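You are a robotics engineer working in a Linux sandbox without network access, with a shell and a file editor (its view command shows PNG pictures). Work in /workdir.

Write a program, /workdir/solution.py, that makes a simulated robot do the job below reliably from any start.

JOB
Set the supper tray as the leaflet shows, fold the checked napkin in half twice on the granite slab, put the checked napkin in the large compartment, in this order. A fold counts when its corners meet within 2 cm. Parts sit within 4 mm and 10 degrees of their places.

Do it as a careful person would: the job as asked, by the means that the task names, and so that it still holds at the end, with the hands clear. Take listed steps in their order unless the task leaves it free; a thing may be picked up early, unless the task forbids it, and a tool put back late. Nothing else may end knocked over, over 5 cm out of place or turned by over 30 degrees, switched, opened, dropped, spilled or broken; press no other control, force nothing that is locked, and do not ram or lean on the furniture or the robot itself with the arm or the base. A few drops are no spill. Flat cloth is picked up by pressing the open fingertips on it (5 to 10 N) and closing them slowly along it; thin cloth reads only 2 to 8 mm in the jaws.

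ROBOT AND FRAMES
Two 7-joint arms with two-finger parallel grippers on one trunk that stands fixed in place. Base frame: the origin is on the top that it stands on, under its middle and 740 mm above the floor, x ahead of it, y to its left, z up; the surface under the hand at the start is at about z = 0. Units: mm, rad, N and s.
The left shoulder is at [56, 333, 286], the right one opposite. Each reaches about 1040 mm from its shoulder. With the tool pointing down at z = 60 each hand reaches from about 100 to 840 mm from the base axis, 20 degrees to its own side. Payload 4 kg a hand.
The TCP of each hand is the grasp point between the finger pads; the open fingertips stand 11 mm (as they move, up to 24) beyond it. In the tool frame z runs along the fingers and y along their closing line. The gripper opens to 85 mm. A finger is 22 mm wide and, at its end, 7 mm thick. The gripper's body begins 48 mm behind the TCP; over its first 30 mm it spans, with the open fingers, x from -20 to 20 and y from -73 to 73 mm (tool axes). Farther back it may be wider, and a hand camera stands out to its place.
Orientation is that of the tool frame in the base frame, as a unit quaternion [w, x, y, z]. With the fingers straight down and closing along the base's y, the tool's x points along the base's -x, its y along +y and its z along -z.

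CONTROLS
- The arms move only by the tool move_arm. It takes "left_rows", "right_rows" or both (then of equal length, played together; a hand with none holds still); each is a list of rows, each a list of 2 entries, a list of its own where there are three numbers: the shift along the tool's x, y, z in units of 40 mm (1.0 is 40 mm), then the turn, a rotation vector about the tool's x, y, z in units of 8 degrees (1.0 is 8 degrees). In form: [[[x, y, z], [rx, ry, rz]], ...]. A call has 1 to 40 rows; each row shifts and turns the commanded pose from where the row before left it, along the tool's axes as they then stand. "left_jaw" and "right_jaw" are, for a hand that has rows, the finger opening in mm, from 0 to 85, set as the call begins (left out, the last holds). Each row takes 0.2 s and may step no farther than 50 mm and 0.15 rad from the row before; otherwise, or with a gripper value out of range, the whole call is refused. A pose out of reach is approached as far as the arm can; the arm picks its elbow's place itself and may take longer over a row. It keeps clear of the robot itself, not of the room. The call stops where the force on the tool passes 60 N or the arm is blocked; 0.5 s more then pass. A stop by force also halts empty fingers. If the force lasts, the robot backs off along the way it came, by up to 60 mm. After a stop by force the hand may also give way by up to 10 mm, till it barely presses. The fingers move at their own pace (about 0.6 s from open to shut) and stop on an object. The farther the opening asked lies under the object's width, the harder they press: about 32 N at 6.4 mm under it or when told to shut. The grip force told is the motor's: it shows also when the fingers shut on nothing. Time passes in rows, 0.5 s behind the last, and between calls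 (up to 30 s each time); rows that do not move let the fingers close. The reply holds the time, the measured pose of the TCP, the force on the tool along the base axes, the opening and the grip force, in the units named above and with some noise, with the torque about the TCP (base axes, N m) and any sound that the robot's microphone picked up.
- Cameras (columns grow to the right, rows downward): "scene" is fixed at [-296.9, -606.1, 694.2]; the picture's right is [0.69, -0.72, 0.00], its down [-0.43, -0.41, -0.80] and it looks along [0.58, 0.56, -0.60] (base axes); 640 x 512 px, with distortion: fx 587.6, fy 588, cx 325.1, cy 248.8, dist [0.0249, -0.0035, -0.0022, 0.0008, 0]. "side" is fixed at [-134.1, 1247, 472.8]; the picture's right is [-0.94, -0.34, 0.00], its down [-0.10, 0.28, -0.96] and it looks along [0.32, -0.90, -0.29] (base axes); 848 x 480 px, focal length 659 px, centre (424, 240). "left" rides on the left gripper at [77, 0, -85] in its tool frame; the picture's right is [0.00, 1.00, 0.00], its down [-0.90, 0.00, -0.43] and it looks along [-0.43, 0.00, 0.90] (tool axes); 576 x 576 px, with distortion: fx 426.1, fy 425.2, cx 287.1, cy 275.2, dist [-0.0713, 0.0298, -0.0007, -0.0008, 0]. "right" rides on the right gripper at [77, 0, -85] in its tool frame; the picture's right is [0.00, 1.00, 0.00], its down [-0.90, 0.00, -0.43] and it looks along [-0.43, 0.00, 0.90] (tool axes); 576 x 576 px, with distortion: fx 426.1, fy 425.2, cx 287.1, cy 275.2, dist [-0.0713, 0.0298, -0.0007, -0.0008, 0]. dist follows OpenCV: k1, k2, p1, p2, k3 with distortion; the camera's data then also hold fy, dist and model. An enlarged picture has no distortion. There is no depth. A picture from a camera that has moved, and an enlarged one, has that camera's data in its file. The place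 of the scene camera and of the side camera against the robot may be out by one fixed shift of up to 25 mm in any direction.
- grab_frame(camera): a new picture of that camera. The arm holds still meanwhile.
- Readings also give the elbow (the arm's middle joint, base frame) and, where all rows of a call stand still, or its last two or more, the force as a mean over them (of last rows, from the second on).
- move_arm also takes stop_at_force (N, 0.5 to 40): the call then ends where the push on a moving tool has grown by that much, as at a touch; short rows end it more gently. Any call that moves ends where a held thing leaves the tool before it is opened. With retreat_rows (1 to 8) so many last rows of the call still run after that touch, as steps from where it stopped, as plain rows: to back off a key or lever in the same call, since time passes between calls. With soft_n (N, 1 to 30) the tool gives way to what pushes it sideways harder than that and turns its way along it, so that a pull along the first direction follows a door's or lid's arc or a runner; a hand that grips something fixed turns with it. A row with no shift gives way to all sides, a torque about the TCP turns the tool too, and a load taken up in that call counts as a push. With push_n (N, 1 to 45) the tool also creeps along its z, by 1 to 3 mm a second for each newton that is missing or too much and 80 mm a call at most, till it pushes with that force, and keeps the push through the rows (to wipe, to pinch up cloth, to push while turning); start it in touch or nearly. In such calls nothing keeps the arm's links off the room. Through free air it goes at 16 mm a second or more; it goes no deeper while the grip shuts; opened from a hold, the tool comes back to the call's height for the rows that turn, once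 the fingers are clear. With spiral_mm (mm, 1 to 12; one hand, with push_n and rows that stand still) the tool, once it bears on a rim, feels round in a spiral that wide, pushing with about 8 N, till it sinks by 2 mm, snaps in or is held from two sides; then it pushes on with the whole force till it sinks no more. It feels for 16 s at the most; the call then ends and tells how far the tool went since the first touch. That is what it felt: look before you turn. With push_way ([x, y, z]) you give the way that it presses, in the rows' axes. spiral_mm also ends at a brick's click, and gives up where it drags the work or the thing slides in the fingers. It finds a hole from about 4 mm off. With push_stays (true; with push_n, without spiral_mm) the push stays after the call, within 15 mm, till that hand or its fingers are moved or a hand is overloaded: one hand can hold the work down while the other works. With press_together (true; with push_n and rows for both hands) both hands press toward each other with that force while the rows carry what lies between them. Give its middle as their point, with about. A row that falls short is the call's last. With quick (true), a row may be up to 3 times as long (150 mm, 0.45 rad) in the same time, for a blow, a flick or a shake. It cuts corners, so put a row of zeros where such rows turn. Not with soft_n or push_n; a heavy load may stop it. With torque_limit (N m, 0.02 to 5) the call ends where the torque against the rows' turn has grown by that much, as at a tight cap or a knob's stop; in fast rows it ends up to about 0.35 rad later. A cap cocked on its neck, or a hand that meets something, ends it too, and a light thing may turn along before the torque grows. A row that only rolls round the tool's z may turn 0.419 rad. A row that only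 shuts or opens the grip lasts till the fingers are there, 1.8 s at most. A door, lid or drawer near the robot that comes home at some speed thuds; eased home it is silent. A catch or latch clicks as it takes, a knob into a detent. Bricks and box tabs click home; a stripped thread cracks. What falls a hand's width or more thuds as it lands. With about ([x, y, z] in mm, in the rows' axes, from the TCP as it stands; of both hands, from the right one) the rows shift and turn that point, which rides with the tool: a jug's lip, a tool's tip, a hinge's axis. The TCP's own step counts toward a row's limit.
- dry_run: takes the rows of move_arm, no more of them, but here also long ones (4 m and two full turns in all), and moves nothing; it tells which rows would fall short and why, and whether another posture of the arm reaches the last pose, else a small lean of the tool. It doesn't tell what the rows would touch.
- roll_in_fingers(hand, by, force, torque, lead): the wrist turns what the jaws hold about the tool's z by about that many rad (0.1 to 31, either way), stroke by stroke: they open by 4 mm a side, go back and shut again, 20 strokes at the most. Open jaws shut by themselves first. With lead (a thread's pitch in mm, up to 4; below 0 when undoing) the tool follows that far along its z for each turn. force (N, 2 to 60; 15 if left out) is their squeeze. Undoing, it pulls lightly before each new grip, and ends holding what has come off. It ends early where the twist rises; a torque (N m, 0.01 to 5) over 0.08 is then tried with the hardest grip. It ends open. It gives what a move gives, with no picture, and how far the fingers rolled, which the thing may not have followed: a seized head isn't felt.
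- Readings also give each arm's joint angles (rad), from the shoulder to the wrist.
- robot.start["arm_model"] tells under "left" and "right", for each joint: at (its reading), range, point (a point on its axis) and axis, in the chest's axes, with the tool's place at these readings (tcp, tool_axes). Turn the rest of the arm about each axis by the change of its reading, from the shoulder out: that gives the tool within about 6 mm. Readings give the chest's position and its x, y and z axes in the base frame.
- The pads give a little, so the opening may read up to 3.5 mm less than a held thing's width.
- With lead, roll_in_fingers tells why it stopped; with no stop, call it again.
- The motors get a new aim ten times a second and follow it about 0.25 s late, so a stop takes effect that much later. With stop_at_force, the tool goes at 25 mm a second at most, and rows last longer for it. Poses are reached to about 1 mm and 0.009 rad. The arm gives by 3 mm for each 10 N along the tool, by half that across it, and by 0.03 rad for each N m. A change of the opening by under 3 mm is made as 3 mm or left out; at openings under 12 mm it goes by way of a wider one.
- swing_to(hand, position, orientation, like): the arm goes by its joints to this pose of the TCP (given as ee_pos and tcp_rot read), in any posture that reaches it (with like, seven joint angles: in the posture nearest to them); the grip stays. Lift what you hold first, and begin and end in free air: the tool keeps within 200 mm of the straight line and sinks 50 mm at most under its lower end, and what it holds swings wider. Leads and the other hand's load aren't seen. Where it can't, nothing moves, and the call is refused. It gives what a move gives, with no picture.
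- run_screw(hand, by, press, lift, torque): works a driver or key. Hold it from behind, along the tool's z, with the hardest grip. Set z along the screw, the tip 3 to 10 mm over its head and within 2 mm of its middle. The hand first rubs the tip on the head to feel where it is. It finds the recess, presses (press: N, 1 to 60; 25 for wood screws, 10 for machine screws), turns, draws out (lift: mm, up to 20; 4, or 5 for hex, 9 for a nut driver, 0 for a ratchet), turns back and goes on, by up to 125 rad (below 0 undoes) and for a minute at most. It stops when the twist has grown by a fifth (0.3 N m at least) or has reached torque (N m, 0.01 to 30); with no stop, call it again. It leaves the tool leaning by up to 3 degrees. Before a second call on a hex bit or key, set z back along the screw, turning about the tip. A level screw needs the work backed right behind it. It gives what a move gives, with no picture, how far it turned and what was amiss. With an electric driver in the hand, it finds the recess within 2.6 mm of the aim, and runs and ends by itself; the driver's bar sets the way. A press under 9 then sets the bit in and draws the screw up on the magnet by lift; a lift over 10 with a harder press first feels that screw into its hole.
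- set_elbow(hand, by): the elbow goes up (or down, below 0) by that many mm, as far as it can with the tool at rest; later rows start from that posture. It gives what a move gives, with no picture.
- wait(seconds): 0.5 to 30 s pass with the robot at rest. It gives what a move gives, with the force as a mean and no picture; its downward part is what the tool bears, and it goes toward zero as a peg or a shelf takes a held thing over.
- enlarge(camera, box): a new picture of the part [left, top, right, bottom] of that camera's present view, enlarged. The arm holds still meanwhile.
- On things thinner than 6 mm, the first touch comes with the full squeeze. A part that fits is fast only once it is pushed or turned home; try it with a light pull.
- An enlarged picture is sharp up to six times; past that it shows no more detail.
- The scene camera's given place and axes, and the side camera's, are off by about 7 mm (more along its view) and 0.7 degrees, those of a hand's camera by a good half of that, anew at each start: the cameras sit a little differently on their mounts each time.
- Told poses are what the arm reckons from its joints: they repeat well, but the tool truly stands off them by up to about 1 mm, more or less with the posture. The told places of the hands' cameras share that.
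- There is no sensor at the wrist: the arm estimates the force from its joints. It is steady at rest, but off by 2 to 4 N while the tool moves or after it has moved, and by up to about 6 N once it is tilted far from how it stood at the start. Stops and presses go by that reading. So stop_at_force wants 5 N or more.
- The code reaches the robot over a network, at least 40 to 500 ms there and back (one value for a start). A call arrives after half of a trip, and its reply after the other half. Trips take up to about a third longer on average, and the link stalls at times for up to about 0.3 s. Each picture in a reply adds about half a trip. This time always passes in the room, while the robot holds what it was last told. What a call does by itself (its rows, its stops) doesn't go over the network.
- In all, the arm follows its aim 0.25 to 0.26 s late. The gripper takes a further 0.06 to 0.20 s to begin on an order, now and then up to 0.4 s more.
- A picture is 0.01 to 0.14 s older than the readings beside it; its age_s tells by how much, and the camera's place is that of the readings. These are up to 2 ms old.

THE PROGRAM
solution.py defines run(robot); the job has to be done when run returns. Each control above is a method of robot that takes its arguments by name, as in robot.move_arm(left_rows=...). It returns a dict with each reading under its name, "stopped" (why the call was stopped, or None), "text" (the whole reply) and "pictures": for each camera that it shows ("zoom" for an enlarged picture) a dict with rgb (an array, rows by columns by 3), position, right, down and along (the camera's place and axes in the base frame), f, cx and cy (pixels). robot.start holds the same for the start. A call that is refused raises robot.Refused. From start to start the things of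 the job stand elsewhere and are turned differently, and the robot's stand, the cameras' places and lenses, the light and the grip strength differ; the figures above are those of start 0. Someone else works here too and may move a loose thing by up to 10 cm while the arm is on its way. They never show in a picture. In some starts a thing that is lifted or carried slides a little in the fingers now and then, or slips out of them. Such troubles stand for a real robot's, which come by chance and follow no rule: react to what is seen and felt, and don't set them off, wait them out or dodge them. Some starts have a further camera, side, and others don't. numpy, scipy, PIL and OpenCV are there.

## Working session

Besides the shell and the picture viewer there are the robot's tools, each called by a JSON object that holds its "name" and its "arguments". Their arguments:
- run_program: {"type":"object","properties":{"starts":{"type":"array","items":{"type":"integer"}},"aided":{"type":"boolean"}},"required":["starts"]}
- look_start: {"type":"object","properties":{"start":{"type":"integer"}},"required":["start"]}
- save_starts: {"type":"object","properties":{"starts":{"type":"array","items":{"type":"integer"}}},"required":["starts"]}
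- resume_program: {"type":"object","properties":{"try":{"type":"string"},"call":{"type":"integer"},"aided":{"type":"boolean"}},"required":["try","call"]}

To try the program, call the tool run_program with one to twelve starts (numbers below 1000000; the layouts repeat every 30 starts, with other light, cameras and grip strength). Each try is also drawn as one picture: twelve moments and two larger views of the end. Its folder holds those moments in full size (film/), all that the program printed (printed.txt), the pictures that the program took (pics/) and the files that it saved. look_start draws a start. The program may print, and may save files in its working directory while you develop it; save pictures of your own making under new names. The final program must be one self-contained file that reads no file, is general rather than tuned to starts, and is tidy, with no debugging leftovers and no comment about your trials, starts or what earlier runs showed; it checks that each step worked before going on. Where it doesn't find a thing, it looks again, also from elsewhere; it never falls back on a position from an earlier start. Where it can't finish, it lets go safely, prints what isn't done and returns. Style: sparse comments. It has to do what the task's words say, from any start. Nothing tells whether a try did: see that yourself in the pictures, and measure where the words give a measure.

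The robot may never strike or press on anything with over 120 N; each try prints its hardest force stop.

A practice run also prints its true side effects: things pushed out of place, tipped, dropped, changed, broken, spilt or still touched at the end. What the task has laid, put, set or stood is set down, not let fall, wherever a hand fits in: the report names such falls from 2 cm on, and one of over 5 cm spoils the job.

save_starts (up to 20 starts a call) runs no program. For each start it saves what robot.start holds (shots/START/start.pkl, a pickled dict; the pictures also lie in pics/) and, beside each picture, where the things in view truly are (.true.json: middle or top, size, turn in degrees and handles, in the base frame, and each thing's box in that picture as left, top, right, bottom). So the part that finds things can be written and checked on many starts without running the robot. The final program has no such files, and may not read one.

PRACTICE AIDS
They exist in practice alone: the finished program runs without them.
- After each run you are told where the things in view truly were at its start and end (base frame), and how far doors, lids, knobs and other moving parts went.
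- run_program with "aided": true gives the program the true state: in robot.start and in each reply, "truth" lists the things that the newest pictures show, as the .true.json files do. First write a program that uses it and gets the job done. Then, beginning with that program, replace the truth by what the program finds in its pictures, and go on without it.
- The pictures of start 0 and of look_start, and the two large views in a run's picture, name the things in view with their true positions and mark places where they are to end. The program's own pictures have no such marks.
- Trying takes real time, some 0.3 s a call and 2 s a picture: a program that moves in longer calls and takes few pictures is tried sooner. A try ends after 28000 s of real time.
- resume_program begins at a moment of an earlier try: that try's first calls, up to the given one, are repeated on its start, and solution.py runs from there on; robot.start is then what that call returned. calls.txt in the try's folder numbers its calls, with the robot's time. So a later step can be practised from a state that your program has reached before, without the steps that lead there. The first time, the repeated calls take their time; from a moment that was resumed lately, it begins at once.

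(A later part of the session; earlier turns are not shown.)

```bash
cd /workdir && cat dev/b_view.py dev/c_cloth.py
```

```text
class View:
    """A picture from a hand's camera, with the camera's place and lens."""

    def __init__(self, picture, hand):
        self.hand = hand
        self.rgb = np.ascontiguousarray(picture["rgb"], np.uint8)
        axes = np.array([picture["right"], picture["down"], picture["along"]], float)
        self.told = np.array(picture["position"], float), Rotation.from_matrix(axes.T).as_matrix()
        self.focal = np.array([picture["f"], picture.get("fy", picture["f"])], float)
        self.centre = np.array([picture["cx"], picture["cy"]], float) - 0.5
        self.dist = np.array(picture.get("dist", np.zeros(5)), float)
        self.seat(hand.mount)
        self.free = np.ones(self.rgb.shape[:2], np.uint8)
        for box in hand_boxes(hand.gap)[:7]:
            corners = (np.array(list(product(*box))) - CAMERA) @ CAMERA_AXES
            self.hide(corners @ self.told[1].T + self.told[0], 9)
        self.free = cv2.erode(self.free, disc(1), borderValue=0)

    def hide(self, points, margin=4):
        """Leaves out what a convex body covers."""
        if ((points - self.position) @ self.axes[:, 2]).min() > 5:
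            hull = cv2.convexHull(self.project(points).astype(np.int32))
            cv2.fillConvexPoly(self.free, hull, 0)
            cv2.polylines(self.free, [hull], True, 0, 2 * margin)

    def seat(self, mount):
        """Corrects the told place by a shift and a turn (degrees) in the camera's axes."""
        self.position = self.told[0] + self.told[1] @ mount[:3]
        self.axes = self.told[1] @ Rotation.from_rotvec(np.radians(mount[3:])).as_matrix()

    def project(self, points):
        local = (np.asarray(points, float) - self.position) @ self.axes
        xy = local[..., :2] / np.maximum(local[..., 2:], 1.0)
        x, y = xy[..., 0], xy[..., 1]
        r2 = np.minimum(x * x + y * y, 1.6)
        k1, k2, p1, p2, k3 = self.dist
        radial = 1 + r2 * (k1 + r2 * (k2 + r2 * k3))
        bent = np.stack([x * radial + 2 * p1 * x * y + p2 * (r2 + 2 * x * x),
                         y * radial + 2 * p2 * x * y + p1 * (r2 + 2 * y * y)], axis=-1)
        return np.clip(bent * self.focal + self.centre, -9999, 9999)

    def rays(self, pixels):
        flat = ((np.asarray(pixels, float) - self.centre) / self.focal).reshape(-1, 1, 2)
        xy = cv2.undistortPoints(flat, np.eye(3), self.dist).reshape(np.shape(pixels))
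        return np.concatenate([xy, np.ones_like(xy[..., :1])], axis=-1) @ self.axes.T

    def locate(self, pixels, z):
        """Where the pixels' rays meet the level z."""
        rays = self.rays(pixels)
        return self.position + rays * ((z - self.position[2]) / np.minimum(rays[..., 2:], -1e-3))

    def sample(self, points, image=None):
        image = self.rgb if image is None else image
        pixels = self.project(points).astype(np.float32)
        return cv2.remap(image, pixels[..., 0], pixels[..., 1], cv2.INTER_LINEAR)

    def colours(self, blur=0.6):
        return cv2.GaussianBlur(self.rgb.astype(np.float32), (0, 0), blur) + 1

    def balanced(self, blur=0.6):
        """The colours as shares of the table's."""
        return self.colours(blur) / self.hand.wood

    def across(self, points, normals, axis=UP):
        """The pixels of edges that lie square to `axis`, and their normals in the picture."""
        pixels = self.project(points)
        tangents = self.project(points + np.cross(axis, normals)) - pixels
        across = tangents[:, ::-1] * [1, -1] / np.maximum(np.linalg.norm(tangents, axis=1), 1e-6)[:, None]
        return pixels, across * np.sign(np.sum((self.project(points + normals) - pixels) * across, axis=1))[:, None]


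def hues(rgb):
    """Red against green and green against blue."""
    return np.log(rgb[..., 0] / rgb[..., 1]), np.log(rgb[..., 1] / rgb[..., 2])


def wood_colour(views):
    """The commonest warm colour, which is the table's."""
    rgb = np.vstack([view.colours(1.5)[view.free > 0][::7] for view in views])
    a, b = hues(rgb)
    near = (a > 0.1) & (a < 0.6) & (b > 0.33) & (b < 1.0) & (rgb[:, 1] > 0.5 * np.percentile(rgb[:, 1], 80))
    for _ in range(4):
        near = (np.hypot(a - np.median(a[near]), b - np.median(b[near])) < 0.12) & (rgb[:, 1] > 45)
    return np.median(rgb[near], axis=0)


def grid(centre, yaw, half, step=1.0):
    """Points on the level of `centre`; rows run along `yaw`, columns across it."""
    a, b = (np.arange(-h, h + step / 2, step) for h in np.broadcast_to(half, 2))
    return centre + a[:, None, None] * way(yaw) + b[None, :, None] * way(yaw + 90)


def find_edges(view, image, pixels, across, reach):
    """Where `image` falls most steeply along each normal, and how steeply (0 where it is hidden)."""
    steps = np.arange(-reach - 2, reach + 2.1, 0.5)
    line = (pixels[:, None] + steps[:, None] * across[:, None]).astype(np.float32)
    seen, profile = (cv2.remap(i, line[..., 0], line[..., 1], cv2.INTER_LINEAR) for i in (view.free, image))
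    fall = -2 * ndimage.gaussian_filter1d(profile, 1.5, order=1, axis=1, mode="nearest")
    best = np.argmax((fall * (1 - 0.4 * (steps / (reach + 1)) ** 2))[:, 3:-3], axis=1) + 3
    rows = np.arange(len(best))
    a, b, c = (fall[rows, best + k] for k in (-1, 0, 1))
    offset = steps[best] + 0.5 * np.clip(0.5 * (a - c) / np.minimum(a - 2 * b + c, -1e-6), -1, 1)
    return pixels + offset[:, None] * across, b * seen[rows, best] * seen[:, len(steps) // 2]


def tray_edges():
    """Top edges of the rim and the rings, their normals from light to dark, and from where they show:
    1 from the light side, -1 from the dark side, 0 from both."""
    edges = []
    for sign, t, (inset, side) in product((1, -1), np.linspace(-0.94, 0.94, 36), ((0, -1), (TRAY_WALL, 0))):
        edges.append([sign * (TRAY[0] - inset), t * TRAY[1], TRAY[2], -sign, 0, 0, side])
        edges.append([t * TRAY[0], sign * (TRAY[1] - inset), TRAY[2], 0, -sign, 0, side])
    for (x, y, radius), angle in product(RINGS.values(), range(0, 360, 10)):
        edges.append([*(at((x, y), RING_TOP) + radius * way(angle)), *way(angle), 1])
        edges.append([*(at((x, y), RING_TOP) + (radius - 4.3) * way(angle)), *-way(angle), 1])
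    edges = np.array(edges)
    return edges[:, :3], edges[:, 3:6], edges[:, 6]


def fit_tray(views, place, mount, give, reaches=(14, 9, 6, 4, 3, 2)):
    """The tray's (x, y, yaw), the camera's seat on its mount, and the share of edges met.
    give: how far the first three or all nine of these figures may be off."""
    points, normals, side = tray_edges()
    first, give, images = np.concatenate([place, mount]), np.array(give, float), []
    for view in views:
        rgb = view.colours()
        images.append((rgb[..., 1] - 0.8 * rgb[..., 2]) * 2 / np.percentile(rgb[view.free > 0, 1], 70))

    def figures(x):
        return first + np.pad(x * give, (0, 9 - len(x)))

    def placed(x):
        for view in views:
            view.seat(figures(x)[3:])
        return points @ turn(UP, figures(x)[2]).T + at(figures(x), 0)

    def misses(x):
        world = placed(x)
        return np.concatenate([np.sum((view.project(world[use]) - pixels) * across, axis=1)
                               for view, (use, pixels, across) in zip(views, found)])

    x = np.zeros(len(give))
    for reach in reaches:
        world, darkward, found, expected = placed(x), normals @ turn(UP, place[2]).T, [], 0
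        for view, image in zip(views, images):
            pixels, across = view.across(world, darkward)
            pixels, steep = find_edges(view, image, pixels, across, reach)
            bare = (np.sum((world - view.position) * darkward, axis=1) * side >= 0) & (steep != 0)
            use = bare & (steep > 0.035)
            expected += bare.sum()
            found.append((use, pixels[use], across[use]))
        # The rim's two edges are easily confused, so the rings lead while the fit is coarse.
        trust = np.concatenate([np.where(side[use] > 0, 0.15, 0.15 if reach < 5 else 0.01) for use, _, _ in found])
        for _ in range(4):
            miss = misses(x)
            jac = np.array([misses(x + d) - miss for d in 0.01 * np.eye(len(x))]) * 100
            weight = trust / (1 + (3 * miss / reach) ** 2)
            x = x - np.linalg.solve(jac * weight @ jac.T + np.eye(len(x)), jac @ (weight * miss) + x)
    return figures(x)[:3], figures(x)[3:], float(np.sum(np.abs(misses(x)) < 1.3) / max(expected, 40))


def mosaic(views, points):
    """The table seen from above, each spot from the nearest view; NaN where none shows it."""
    nearest, plan = np.full(points.shape[:2], np.inf), np.full(points.shape, np.nan, np.float32)
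    for view in views:
        distance = np.where(view.sample(points, view.free) > 0, np.linalg.norm(points - view.position, axis=-1), np.inf)
        plan[distance < nearest] = view.sample(points, view.balanced(1.0))[distance < nearest]
        nearest = np.minimum(nearest, distance)
    return plan


def peaks(score, count, apart):
    """Indices of the highest local maxima."""
    tops = np.argwhere((score >= ndimage.maximum_filter(score, apart)) & (score > 0))
    return [tuple(i) for i in tops[np.argsort(-score[tuple(tops.T)])[:count]]]


def spot_tray(views):
    """Guesses (x, y, yaw) at the tray, the best first: a dark oblong with four light rings."""
    points = grid(at((400, 0), TRAY[2]), 0, (519, 1200), 3)
    light = np.log(np.clip(np.nan_to_num(mosaic(views, points)[..., 1], nan=0.7), 0.25, 1.0))
    found = []
    for yaw in range(0, 360, 4):
        local = grid(np.zeros(3), -yaw, 237, 3)
        beyond = np.max(np.abs(local[..., :2]) - TRAY[:2], axis=-1)
        rings = np.min([np.abs(np.hypot(local[..., 0] - x, local[..., 1] - y) - r + 2) for x, y, r in RINGS.values()], 0)
        pairs = (np.abs(beyond - 10) < 8, np.abs(beyond + 10) < 8), (rings < 4, (np.abs(rings - 10) < 4) & (beyond < 0))
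        rim, ring = (cv2.filter2D(light, -1, a / a.sum() - b / b.sum()) for a, b in pairs)
        score = np.minimum(rim, 3 * ring) + ring
        found += [(score[i], np.array([*points[i][:2], wrap(yaw)])) for i in peaks(score, 2, 40)]
    return [place for _, place in sorted(found, key=lambda f: -f[0])[:6]]


def spot_leaflets(views, tray, known=()):
    """The feet of the leaflets that stand behind the tray: the middle and the way they face from."""
    found = [(0.46, *leaflet) for leaflet in known]
    for yaw in tray[2] + np.arange(-8, 9, 2):
        points = grid(at(tray, 4) + 240 * way(yaw), yaw, (90, 1100), 2)
        rgb = np.nan_to_num(mosaic(views, points), nan=1.0)
        a, b = hues(rgb)
        paper = ndimage.minimum_filter(np.clip(-b / 0.25, 0, 1) * (a < -0.05) * (rgb[..., 1] > 0.4), (1, 7))
        bare = np.hypot(a, b) < 0.2
        foot = np.roll(ndimage.uniform_filter(paper, (3, 7)), -2, axis=0) * ndimage.maximum_filter(
            np.roll(bare, 3, axis=0), (5, 1))
        score = ndimage.uniform_filter(foot, (1, LEAFLET + 1), mode="constant")
        score[:5] = score[-3:] = 0
        score *= np.abs(ndimage.uniform_filter(np.roll(1.0 * bare, 2, axis=0), (3, LEAFLET + 1))) ** 0.3
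        found += [(score[i], at(points[i], 0), yaw) for i in peaks(score, 2, (200, LEAFLET))]
    leaflets = []
    for score, foot, yaw in sorted(found, key=lambda f: -f[0]):
        if score > 0.45 and all(norm(foot - other[0]) > 2 * LEAFLET for other in leaflets):
            leaflets.append((foot, yaw))
    return leaflets


def spot_napkin(views):
    points = grid(at((400, 0), SLAB_TOP), 0, (400, 1200), 4)
    a, b = hues(np.nan_to_num(mosaic(views, points), nan=1.0))
    red, white = (ndimage.gaussian_filter(1.0 * m, 4) for m in (a > 0.5, (b < -0.15) & (a < 0.1)))
    score = ndimage.gaussian_filter(np.minimum(np.minimum(red, white), 0.2), 24)
    return points[peaks(score, 1, 3)[0]] if score.max() > 0.06 else None


def spot_clutter(views, room, slab):
    """A map of the distance to other things that lie about, such as a board with food."""
    points = grid(at((400, 0), 12), 0, (400, 1200), 4)
    rgb = np.nan_to_num(mosaic(views, points), nan=1.0)
    odd = np.uint8((np.hypot(*hues(rgb)) > 0.17) & (np.minimum(rgb[..., 1], rgb[..., 2]) < 0.8))
    odd *= (room.distance(points, ("table", "clutter")) > 30) & (np.linalg.norm(points - slab, axis=-1) > 290)
    odd = cv2.morphologyEx(cv2.morphologyEx(cv2.medianBlur(odd, 3), cv2.MORPH_CLOSE, disc(5)), cv2.MORPH_OPEN, disc(11))
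    return points[0, 0, :2], 4, 4 * cv2.distanceTransform(1 - odd, cv2.DIST_L2, 3)


class Outline:
    """The napkin's outline: four sides, each a curve round a rectangle."""

    def __init__(self, centre, yaw, sides):
        self.sides = sides
        self.corners = []
        for k in range(4):
            (a, b), (c, d) = sides[k][[-8, -1]], sides[(k + 1) % 4][[7, 0]]
            ahead, back = unit(unit(b - a) + way(yaw + 90 * k + 90)), unit(unit(d - c) + way(yaw + 90 * k))
            self.corners.append(b + ahead * np.linalg.solve(np.array([ahead[:2], -back[:2]]).T, (d - b)[:2])[0])
        self.corners = np.array(self.corners)
        self.centre, self.yaw = centre, yaw
        self.points = np.concatenate([np.vstack([s, c]) for s, c in zip(sides, self.corners)])
        self.size = np.array([np.median(sides[k] @ way(yaw + 90 * k)) - np.median(sides[k + 2] @ way(yaw + 90 * k))
                              for k in (0, 1)])

    def edge(self, near, inward):
        """The point of the outline that lies in line with `near` along `inward`."""
        side = self.sides[int(np.round(wrap(heading(-inward) - self.yaw) / 90)) % 4]
        aside = np.abs((side - near) @ np.cross(UP, inward))
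        return near + inward * np.mean((side[aside < aside.min() + 9] - near) @ inward)


def see_napkin(view, near, half=270):
    """The outline of the checked cloth near a point, or None."""
    points = grid(near, 0, half)
    rgb, free = view.sample(points, view.colours(0.9)), view.sample(points, view.free) > 0
    red, green, blue = np.moveaxis(rgb + 1, -1, 0)
    checks = ((red - 2 * green + blue) / (red + green + blue) > 0.22) & (red > 1.9 * green) & (red > 40) & free
    checks = cv2.morphologyEx(checks.astype(np.uint8), cv2.MORPH_OPEN, disc(2))
    count, labels = cv2.connectedComponents(cv2.dilate(checks, disc(15)))
    if count < 2:
        return None
    cloth = checks * (labels == 1 + np.argmax(np.bincount(labels[checks > 0])[1:]))
    if cloth.sum() < 1500:
        return None
    middle, size, yaw = cv2.minAreaRect(points[cloth > 0][:, :2].astype(np.float32))
    centre, size = at(middle, near[2]), np.array(size) / 2

    # A colour table learnt inside and outside the red checks tells cloth from ground.
    hull = cv2.fillConvexPoly(np.zeros_like(checks), cv2.convexHull(cv2.findNonZero(cloth)), 1)
    away = cv2.distanceTransform(1 - hull, cv2.DIST_L2, 3)
    shade = np.log(rgb + 1)
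    cells = np.stack([(shade[..., 0] - shade[..., 1]) * 30 + 8, (shade[..., 1] - shade[..., 2]) * 30 + 12,
                      shade[..., 1] * 9 - 15], axis=-1)
    cells = np.ravel_multi_index(tuple(np.moveaxis(cells.astype(int), -1, 0)), (64, 40, 40), mode="clip")
    inside, outside = (ndimage.gaussian_filter(np.bincount(cells[m], minlength=102400).reshape(64, 40, 40)
                                               / max(m.sum(), 1), 1.0).ravel()
                       for m in ((hull > 0) & free, (away > 14) & (away < 45) & free))
    vote = ((inside - outside) / (inside + outside + 2e-6))[cells].astype(np.float32) * free

    sides, seen = [], []
    for k in range(4):
        out, depth, length = yaw + 90 * k, size[k % 2], size[1 - k % 2]
        band = grid(centre + (depth - 10) * way(out), out, (36, max(length - 12, 12)))
        cell = (band - points[0, 0]).astype(np.float32)
        votes = cv2.remap(vote, cell[..., 1], cell[..., 0], cv2.INTER_LINEAR)
        gain = ndimage.gaussian_filter1d(np.cumsum(votes, axis=0), 7, axis=1, mode="nearest")
        best = ndimage.gaussian_filter1d(np.argmax(gain, axis=0) + 0.5, 4, mode="nearest")
        sides.append((band[0] + best[:, None] * way(out))[::3])
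        seen.append(view.sample((sides[-1] + 4 * way(out))[None], view.free).mean())
    outline = Outline(centre, yaw, sides)
    outline.whole = min(seen) > 0.9
    return outline


def see_rim(view, near, inward, reach):
    """The slab's edge within `reach` of a guess, as a point and the way in; None if it doesn't show."""
    band = grid(at(near, SLAB_TOP), heading(-inward), (reach, 180))
    free = view.sample(band, view.free) > 0
    red, yellow = hues(view.sample(band, view.balanced(0.8)) + 1e-3)
    vote = np.clip(np.hypot(red, yellow) / 0.26 - 1, -1, 1) * free
    found = np.argmax(ndimage.uniform_filter1d(np.cumsum(vote, axis=0), 9, axis=1), axis=0) + 0.5
    along = np.arange(len(found)) - 180
    seen = (found > 2) & (found < 2 * reach - 2) & free[np.minimum(found.astype(int) + 4, 2 * reach), along + 180]
    lines = np.array(list(product(np.arange(-0.1, 0.1, 0.005), range(2 * reach))))
    close = (np.abs(lines[:, :1] * along + lines[:, 1:] - found) < 1.5) & seen
    close = close[np.argmax(close.sum(axis=1))]
    if close.sum() < 70:
        return None
    slope, middle = np.polyfit(along[close], found[close], 1)
    return at(near, 0) + (reach - middle) * inward, way(heading(inward) - np.degrees(slope))
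```

```bash
cd /workdir && cat dev/a_motion.py
```

```text
from contextlib import suppress
from copy import copy
from functools import lru_cache, partial
from itertools import product

import cv2
import numpy as np
from scipy import ndimage
from scipy.spatial.transform import Rotation

UP = np.array([0.0, 0.0, 1.0])
TOOL_DOWN = np.diag([-1.0, 1.0, -1.0])
STILL = [[0.0, 0.0, 0.0], [0.0, 0.0, 0.0]]
TIP = 24.0  # closed fingertips beyond the TCP
CAMERA = np.array([77.0, 0.0, -85.0])
MOUNT_GIVE = (2.5, 2.5, 7.0, 0.3, 0.3, 0.3)
CAMERA_AXES = Rotation.from_matrix(np.array([[0, 1, 0], [-0.903, 0, -0.43], [-0.43, 0, 0.903]]).T).as_matrix()

# The tray in its own frame: x runs toward the rings, y toward the largest of them.
TRAY = (165.0, 140.0, 18.0)
TRAY_FLOOR, TRAY_WALL, RING_TOP = 6.0, 6.0, 16.2
RINGS = {"cup": (105.0, 88.0, 36.4), "dish": (105.0, 5.0, 27.0),
         "salt": (86.0, -58.0, 22.5), "pepper": (128.0, -105.0, 22.5)}
WALLS = [(162, 0, 3, 140), (-162, 0, 3, 140), (0, 137, 165, 3), (0, -137, 165, 3),
         (48.5, 0, 2.5, 140), (-58, -76.5, 106, 2.5)]  # middles and half sizes
SPOON_PLACE = (-61.0, -107.0)
COMPARTMENT = (-56.0, 31.0)
SLAB_TOP = 8.0
CLUTTER_TOP = 36.0
LEAFLET = 210  # half its width


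class Trouble(Exception):
    """A step that did not work out."""


def unit(v):
    v = np.asarray(v, float)
    return v / max(np.linalg.norm(v), 1e-9)


def norm(v):
    return float(np.linalg.norm(v))


def at(xy, z):
    return np.array([xy[0], xy[1], z], float)


def heading(v):
    return float(np.degrees(np.arctan2(v[1], v[0])))


def way(degrees):
    return np.array([np.cos(np.radians(degrees)), np.sin(np.radians(degrees)), 0.0])


def wrap(degrees):
    return (degrees + 180.0) % 360.0 - 180.0


def turn(axis, degrees):
    return Rotation.from_rotvec(unit(axis) * np.radians(degrees)).as_matrix()


def tool(yaw, pitch=0.0):
    """Fingers down with the camera facing `yaw`; pitch swings the fingertips that way."""
    return turn(UP, yaw) @ turn([0, -1, 0], pitch) @ TOOL_DOWN


def upright(r):
    """The same turn about the vertical, without its lean."""
    return turn(np.cross(r[:, 2], UP), np.degrees(np.arccos(min(r[2, 2], 1.0)))) @ r


def compose(a, b):
    return a[0] + a[1] @ b[0], a[1] @ b[1]


def inverse(pose):
    return -pose[1].T @ pose[0], pose[1].T


def raised(pose, by):
    return pose[0] + by * UP, pose[1]


def reach_of_tips(gap):
    return float(np.interp(gap, [0, 20, 40, 60, 85], [23.7, 23.9, 21.9, 18.5, 10.6]))


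def disc(radius):
    return cv2.getStructuringElement(cv2.MORPH_ELLIPSE, (2 * radius + 1,) * 2)


def hand_boxes(gap):
    """Fingers, linkage, palm, camera and wrist as boxes in the tool frame."""
    tip, half = reach_of_tips(gap), gap / 2
    finger = [((-11, 11), (half, half + 7.5), (tip - 17, tip)),
              ((-12, 12), (half, half + 19), (tip - 42, tip - 17)),
              ((-19, 19), (half * 0.6, 46 + half * 0.64), (-80, tip - 42))]
    mirrored = [(x, (-y[1], -y[0]), z) for x, y, z in finger]
    return finger + mirrored + [((-32, 32), (-42, 42), (-150, -58)), ((45, 112), (-28, 28), (-135, -68)),
                                ((-46, 46), (-46, 46), (-350, -150)), ((40, 90), (-46, 46), (-190, -140))]


@lru_cache(maxsize=None)
def hand_points(gap):
    points = []
    for box in hand_boxes(gap):
        step = 8 if box[2][1] > -20 else 14 if box[2][1] > -50 else 28
        lines = [np.linspace(a, b, int(np.ceil((b - a) / step)) + 1) for a, b in box]
        points += [p for p in product(*lines) if any(v in ends for v, ends in zip(p, box))]
    return np.array(points)


def between(a, b, count):
    shares = np.arange(1, count + 1)[:, None] / count
    turns = Rotation.from_rotvec(shares * Rotation.from_matrix(a[1].T @ b[1]).as_rotvec()).as_matrix()
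    return list(zip(a[0] + shares * (b[0] - a[0]), a[1] @ turns))


def subdivide(pose, poses, step, twist=0.13):
    """The poses with enough others between them to keep each step short."""
    out = []
    for a, b in zip([pose] + poses, poses):
        angle = np.arccos(np.clip((np.sum(a[1] * b[1]) - 1) / 2, -1, 1))
        out += between(a, b, int(max(1, np.ceil(norm(b[0] - a[0]) / step), np.ceil(angle / twist))))
    return out


def rows_through(pose, poses):
    rows = []
    for (p0, r0), (p, r) in zip([pose] + poses, poses):
        spin = np.degrees(Rotation.from_matrix(r0.T @ r).as_rotvec())
        rows.append([(r0.T @ (p - p0) / 40).tolist(), (spin / 8).tolist()])
    return rows


class Room:
    """What the hands have to keep clear of."""

    def __init__(self):
        self.posts = {"trunk": [((0, 0), 52, 115), ((48, 11), 26, 115), ((48, -11), 26, 115), ((-50, 0), 70, 900)]}
        self.leaflets = []
        self.tray = self.clutter = None

    def on_tray(self, xy, z=0.0):
        return at(self.tray, z) + turn(UP, self.tray[2]) @ at(xy, 0)

    def level(self, point):
        return TRAY_FLOOR * np.all(np.abs((point - at(self.tray, 0)) @ turn(UP, self.tray[2]))[:2] < TRAY[:2])

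    def over_tray(self, points):
        """The distance to the tray's walls."""
        local = (points - at(self.tray, 0)) @ turn(UP, self.tray[2])
        aside = np.min([np.maximum(np.abs(local[..., 0] - x) - a, np.abs(local[..., 1] - y) - b)
                        for x, y, a, b in WALLS], axis=0)
        return np.maximum(aside, local[..., 2] - TRAY[2])

    def distance(self, points, spare=()):
        x, y, z = points[..., 0], points[..., 1], points[..., 2]
        found = [np.maximum(np.hypot(x - place[0], y - place[1]) - radius, z - top)
                 for name, posts in self.posts.items() if name not in spare for place, radius, top in posts]
        for foot, yaw in self.leaflets:
            back, aside = (points - foot) @ way(yaw), np.abs((points - foot) @ way(yaw + 90))
            found += [np.maximum.reduce([0.44 * z - 0.9 * back, aside - LEAFLET - 6, z - 268]) - 6, 185 - back]
        if self.tray is not None and "tray" not in spare:
            local = np.abs((points - at(self.tray, 0)) @ turn(UP, self.tray[2]))
            found.append(np.maximum.reduce([local[..., 0] - TRAY[0], local[..., 1] - TRAY[1], z - TRAY[2]]))
        if self.clutter is not None and "clutter" not in spare:
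            corner, step, away = self.clutter
            cells = np.clip(np.rint((points[..., :2] - corner) / step).astype(int), 0, np.array(away.shape) - 1)
            found.append(np.maximum(away[cells[..., 0], cells[..., 1]], z - CLUTTER_TOP))
        found.append(z + 999 if "table" in spare else z - 11)
        return np.minimum.reduce(found)

    def clearance(self, poses, gap, spare=(), load=None):
        shape = hand_points(int(np.ceil(gap / 5) * 5))
        shape = shape if load is None else np.vstack([shape, load])
        return min(float(self.distance(shape @ r.T + p, spare).min()) for p, r in poses)


class Chain:
    """Kinematics of one arm, for many postures at once."""

    def __init__(self, start, side):
        model = start["arm_model"][side]
        origin, chest = np.array(start["chest position"]), np.array(start["chest axes"])
        self.rest = np.array(model["at"])
        self.limits = np.array(model["range"])
        self.points = np.array(model["point"]) @ chest + origin
        self.axes = np.array([unit(a) for a in model["axis"]]) @ chest
        self.tcp = np.array(model["tcp"]) @ chest + origin
        self.frame = Rotation.from_matrix((np.array(model["tool_axes"]) @ chest).T).as_matrix()
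        self.skews = [np.cross(np.eye(3), a) for a in self.axes]
        self.base, self.shoulder = self.points[:2]

    def forward(self, q):
        r, t = np.tile(np.eye(3), (len(q), 1, 1)), np.zeros((len(q), 3))
        points, axes = np.zeros((2, len(q), 7, 3))
        for i, k in enumerate(self.skews):
            points[:, i], axes[:, i] = r @ self.points[i] + t, r @ self.axes[i]
            d = (q[:, i] - self.rest[i])[:, None, None]
            r = r @ (np.eye(3) + np.sin(d) * k + (1 - np.cos(d)) * (k @ k))
            t = points[:, i] - r @ self.points[i]
        return r @ self.tcp + t, r @ self.frame, points, axes

    def approach(self, q, pose, rounds):
        """Least joint motion toward a pose, as the arm's own controller goes."""
        for i in range(rounds + 1):
            p, r, points, axes = self.forward(q)
            error = np.hstack([(pose[0] - p) / 300,
                               Rotation.from_matrix(pose[1] @ r.transpose(0, 2, 1)).as_rotvec()])
            if i == rounds:
                return q, np.linalg.norm(error, axis=1) * 300, points
            jac = np.concatenate([np.cross(axes, p[:, None] - points) / 300, axes], axis=2)
            gram = jac.transpose(0, 2, 1) @ jac + 1e-4 * np.eye(6)
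            dq = (jac @ np.linalg.solve(gram, error[..., None]))[..., 0]
            q = q + dq / np.maximum(1, np.abs(dq).max(axis=1, keepdims=True) / 0.4)

    def strain(self, q, miss, points):
        """0 for an easy posture; 1 and more is not to be used."""
        room = np.minimum(q - self.limits[:, 0], self.limits[:, 1] - q)
        room[:, 3] = np.minimum(room[:, 3], (q[:, 3] - 0.25) / 2)
        tight = np.array([0.35, 0.25, 0.35, 0.03, 0.35, 0.08, 0.35])
        easy = np.array([0.9, 0.8, 0.9, 0.14, 0.9, 0.3, 0.8])
        joints = np.clip((easy - room) / (easy - tight), 0, None).max(axis=1)
        elbow = np.clip((520 - points[:, 3, 2]) / 260, 0, None)
        return np.maximum.reduce([joints, elbow, np.clip(miss / 2 - 0.5, 0, None)])

    def stretch(self, pose):
        """A quick guess at the strain, from the wrist's distance to the shoulder."""
        span = norm(pose[0] - 310 * pose[1][:, 2] - self.shoulder)
        return max((330 - span) / 85, (span - 620) / 95, 0)

    def eased(self, pose):
        """The pose, leant about the fingertips no more than the arm's length asks for."""
        tip, back = pose[0] + TIP * pose[1][:, 2], -pose[1][:, 2]
        home, length = self.shoulder - tip, 310 + TIP
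        span = np.clip(norm(length * back - home), 255, 702)
        wanted = np.arccos(np.clip((home @ home + length ** 2 - span ** 2) / (2 * length * norm(home)), -1, 1))
        r = turn(np.cross(home, back), np.degrees(wanted - np.arccos(unit(home) @ back))) @ pose[1]
        return tip - TIP * r[:, 2], r

    def postures(self, pose):
        wrist = pose[0] - 310 * pose[1][:, 2] - self.base
        lean = heading(np.cross(self.axes[1], UP))
        q1 = self.rest[0] + np.radians(wrap(heading(wrist) - lean)) * np.sign(self.axes[0, 2])
        seeds = np.array([[q1 + 0.5 * s * k, 0.6, s, 1.6, 0.0, q6, q7] for s, k in
                          ((0, 0), (0.7, 1), (0.7, -1), (-0.7, 1), (-0.7, -1))
                          for q6 in (0.9, -0.4) for q7 in (-1.5, 1.5)])
        q, miss, points = self.approach(seeds, pose, 22)
        q = np.radians(wrap(np.degrees(q)))
        return q[(self.strain(q, miss, points) < 1) & (q[:, 1] > -0.6)]

    def follow(self, q, poses, spare=0):
        """The worst strain on the way through the poses but the first few, from each posture in q."""
        worst = np.zeros(len(q))
        for i, pose in enumerate(poses):
            before = q
            q, miss, points = self.approach(q, pose, 2)
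            if i < min(spare, len(poses) - 1):
                continue
            jump = np.clip(np.abs(q - before).max(axis=1) / 0.35 - 1, 0, None)
            worst = np.maximum.reduce([worst, self.strain(q, miss, points), jump])
            if worst.min() >= 1:
                break
        return worst

    def plan(self, poses, near):
        """The posture from which the poses are followed best, and its strain."""
        q = self.postures(poses[0])
        if not len(q):
            return None, np.inf
        strain = self.follow(q, subdivide(poses[0], poses, 40))
        rank = strain + 0.02 * np.linalg.norm(q - near, axis=1) + 0.08 * np.abs(q[:, 2]) + 9 * (strain >= 1)
        best = int(np.argmin(rank))
        return q[best], float(strain[best])


class Hand:
    """One arm with its gripper and camera."""

    def __init__(self, robot, readings, room, side):
        self.robot, self.readings, self.room, self.side = robot, readings, room, side
        self.chain = Chain(robot.start, side)
        self.mount, self.wood, self.calibrated = np.zeros(6), None, False
        room.posts[side] = [(self.chain.base, 55, 360)]

    def read(self, name):
        return np.array(self.readings[f"{self.side}_{name}"], float)

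    @property
    def pose(self):
        w, x, y, z = self.read("tcp_rot")
        return self.read("ee_pos"), Rotation.from_quat([x, y, z, w]).as_matrix()

    @property
    def joints(self):
        return self.read("joint angles")

    @property
    def gap(self):
        return float(self.read("finger_gap"))

    def call(self, control, **arguments):
        reply = getattr(self.robot, control)(**arguments)
        self.readings.update(reply)
        return reply

    def rows(self, rows, jaw=None, **options):
        if jaw is not None:
            options[f"{self.side}_jaw"] = float(np.clip(jaw, 0, 85))
        return self.call("move_arm", **{f"{self.side}_rows": rows}, **options)

    def stay(self, count=1, **options):
        return self.rows([STILL] * count, **options)

    def move(self, poses, step=40.0, settle=0, twist=0.13, **options):
        """Through the poses in straight lines; returns why it was stopped, or None."""
        rows = rows_through(self.pose, subdivide(self.pose, poses, step, twist)) + [STILL] * settle
        for i in range(0, len(rows), 40):
            reply = self.rows(rows[i:i + 40], **options)
            if reply["stopped"]:
                return reply["stopped"]
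            if "out of reach" in reply["text"] and norm(self.pose[0] - poses[-1][0]) > 4:
                return "out of reach"
        return None

    def swing(self, pose, q):
        x, y, z, w = Rotation.from_matrix(pose[1]).as_quat()
        try:
            return not self.call("swing_to", hand=self.side, position=pose[0].tolist(),
                                 orientation=[w, x, y, z], like=q.tolist())["stopped"]
        except self.robot.Refused:
            return False

    def polar(self, pose):
        """A pose as seen from the arm's base: bearing, radius, height, yaw and lean."""
        p, r = pose
        bearing = heading(p - self.chain.base)
        r = turn(UP, -bearing) @ r
        lean = unit(np.cross(r[:, 2], UP)) * np.degrees(np.arccos(np.clip(-r[2, 2], -1, 1)))
        yaw = heading((turn(lean, -norm(lean)) @ r)[:, 0])
        return np.array([bearing, norm((p - self.chain.base)[:2]), p[2], yaw, lean[0], lean[1]])

    def cartesian(self, polar):
        bearing, radius, z, yaw, *lean = polar
        return (at(self.chain.base + radius * way(bearing), z),
                turn(UP, bearing) @ turn([*lean, 0], norm(lean)) @ tool(yaw + 180))

    def arc(self, a, b):
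        count = int(np.abs((b - a) / [8, 80, 80, 20, 12, 12]).max()) + 1
        return [self.cartesian(a + (b - a) * i / count) for i in range(count + 1)]

    def travel(self, poses, jaw=None):
        """Takes the empty hand to the first pose, in a posture that can follow the others."""
        gap = max(self.gap, jaw or 0)
        here, there = self.polar(self.pose), self.polar(poses[0])
        limit = np.clip(self.chain.plan(poses, self.joints)[1] + 0.15, 0.6, 0.97)
        margin = min(15, self.room.clearance([self.pose, poses[0]], gap) - 2)

        def over(polar, z, radii=None):
            radius, lean = (polar[1], polar[4:]) if radii is None else (np.clip(polar[1], *radii), (0, 0))
            return np.array([polar[0], radius, max(z, polar[2]), polar[3], *lean])

        def free(path):
            return self.room.clearance(subdivide(path[0], path, 30), gap) > margin

        def climbs(polar):
            paths = [self.arc(over(polar, min(polar[2] + 70, 190)), over(polar, 350, radii))
                     for radii in ((340, 480), (250, 480), (0, 600))]
            paths.append([self.cartesian(over(polar, 200))])
            return [path for path in paths if free([self.cartesian(polar)] + path)]

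        outs, backs = climbs(here), [path[::-1] + poses[:1] for path in climbs(there)]
        paths = [self.arc(over(here, z), over(there, z)) + poses[:1] for z in (100, 150, 230, 330)]
        paths += [out + self.arc(self.polar(out[-1]), self.polar(back[0])) + back for out, back in zip(outs[:1], backs)]
        for path in paths:
            steps = subdivide(self.pose, path + poses[1:], 40)
            if free([self.pose] + path) and self.chain.follow(self.joints[None], steps, 3)[0] < limit:
                break
        else:
            plans = [(*self.chain.plan(back + poses[1:], self.joints), back) for back in backs]
            plans = [plan for plan in plans if plan[0] is not None]
            if not outs or not plans:
                raise Trouble("no free way for the arm")
            q, _, path = min(plans, key=lambda plan: max(plan[1], 0.99))
            self.move(outs[0])
            for yaw in (0, 90, -90, None):
                if self.swing(path[0], q):
                    break
                if yaw is None:
                    raise Trouble("the arm can't swing there")
                between = self.cartesian([np.clip((here[0] + there[0]) / 2, -45, 45), 420, 400, yaw, 0, 0])
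                self.swing(between, self.chain.plan([between], (q + self.joints) / 2)[0])
        stop = self.move(path, step=45, jaw=jaw)
        if stop:
            raise Trouble(f"the arm was stopped on its way: {stop}")

    def park(self):
        rest = self.cartesian([105 if self.side == "left" else -105, 400, 350, 0, 0, 0])
        if norm(self.pose[0] - rest[0]) > 30:
            self.travel([rest])

    def back_off(self, jaw, by):
        """Opens the fingers where they are and takes them straight up."""
        self.stay(jaw=jaw)
        self.move([raised(self.pose, by)], step=20)

    def easiest(self, options, gap, spare=(), margin=4.0):
        """Of (cost, poses, ...) options the best one that is free and in reach, or None."""
        best, least = None, np.inf
        for option in sorted(options, key=lambda o: o[0]):
            if option[0] >= least:
                break
            if self.room.clearance(option[1], gap, spare) > margin:
                strain = self.chain.plan(option[1], self.joints)[1]
                if strain < 0.95 and option[0] + max(strain - 0.3, 0) < least:
                    best, least = option, option[0] + max(strain - 0.3, 0)
        return best

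    def picture(self):
        return View(self.call("grab_frame", camera=self.side)["pictures"][self.side], self)

    def look_at(self, target, distance, yaws=range(0, 360, 30), leans=(0, 12, 25, 40), raise_by=12.0):
        """A picture with the target above the fingers, from as nearly overhead as can be."""
        aside = np.cross(UP, unit(at(target - self.chain.base, 0)))
        options = []
        for yaw, lean, sign in product(yaws, leans, (-1, 1)):
            if lean or sign > 0:
                tilt = turn(aside, sign * lean)
                r = tilt @ tool(yaw, raise_by - 25.5)
                p = target + distance * tilt[:, 2] - r @ CAMERA
                spin = abs(self.polar((p, r))[3] - self.polar(self.pose)[3])
                options.append((lean / 60 + spin / 900, [(p, r)]))
        best = self.easiest(options, 85, margin=22)
        if best is None:
            raise Trouble("no place to look from")
        self.travel(best[1], jaw=85)
        return self.picture()
```

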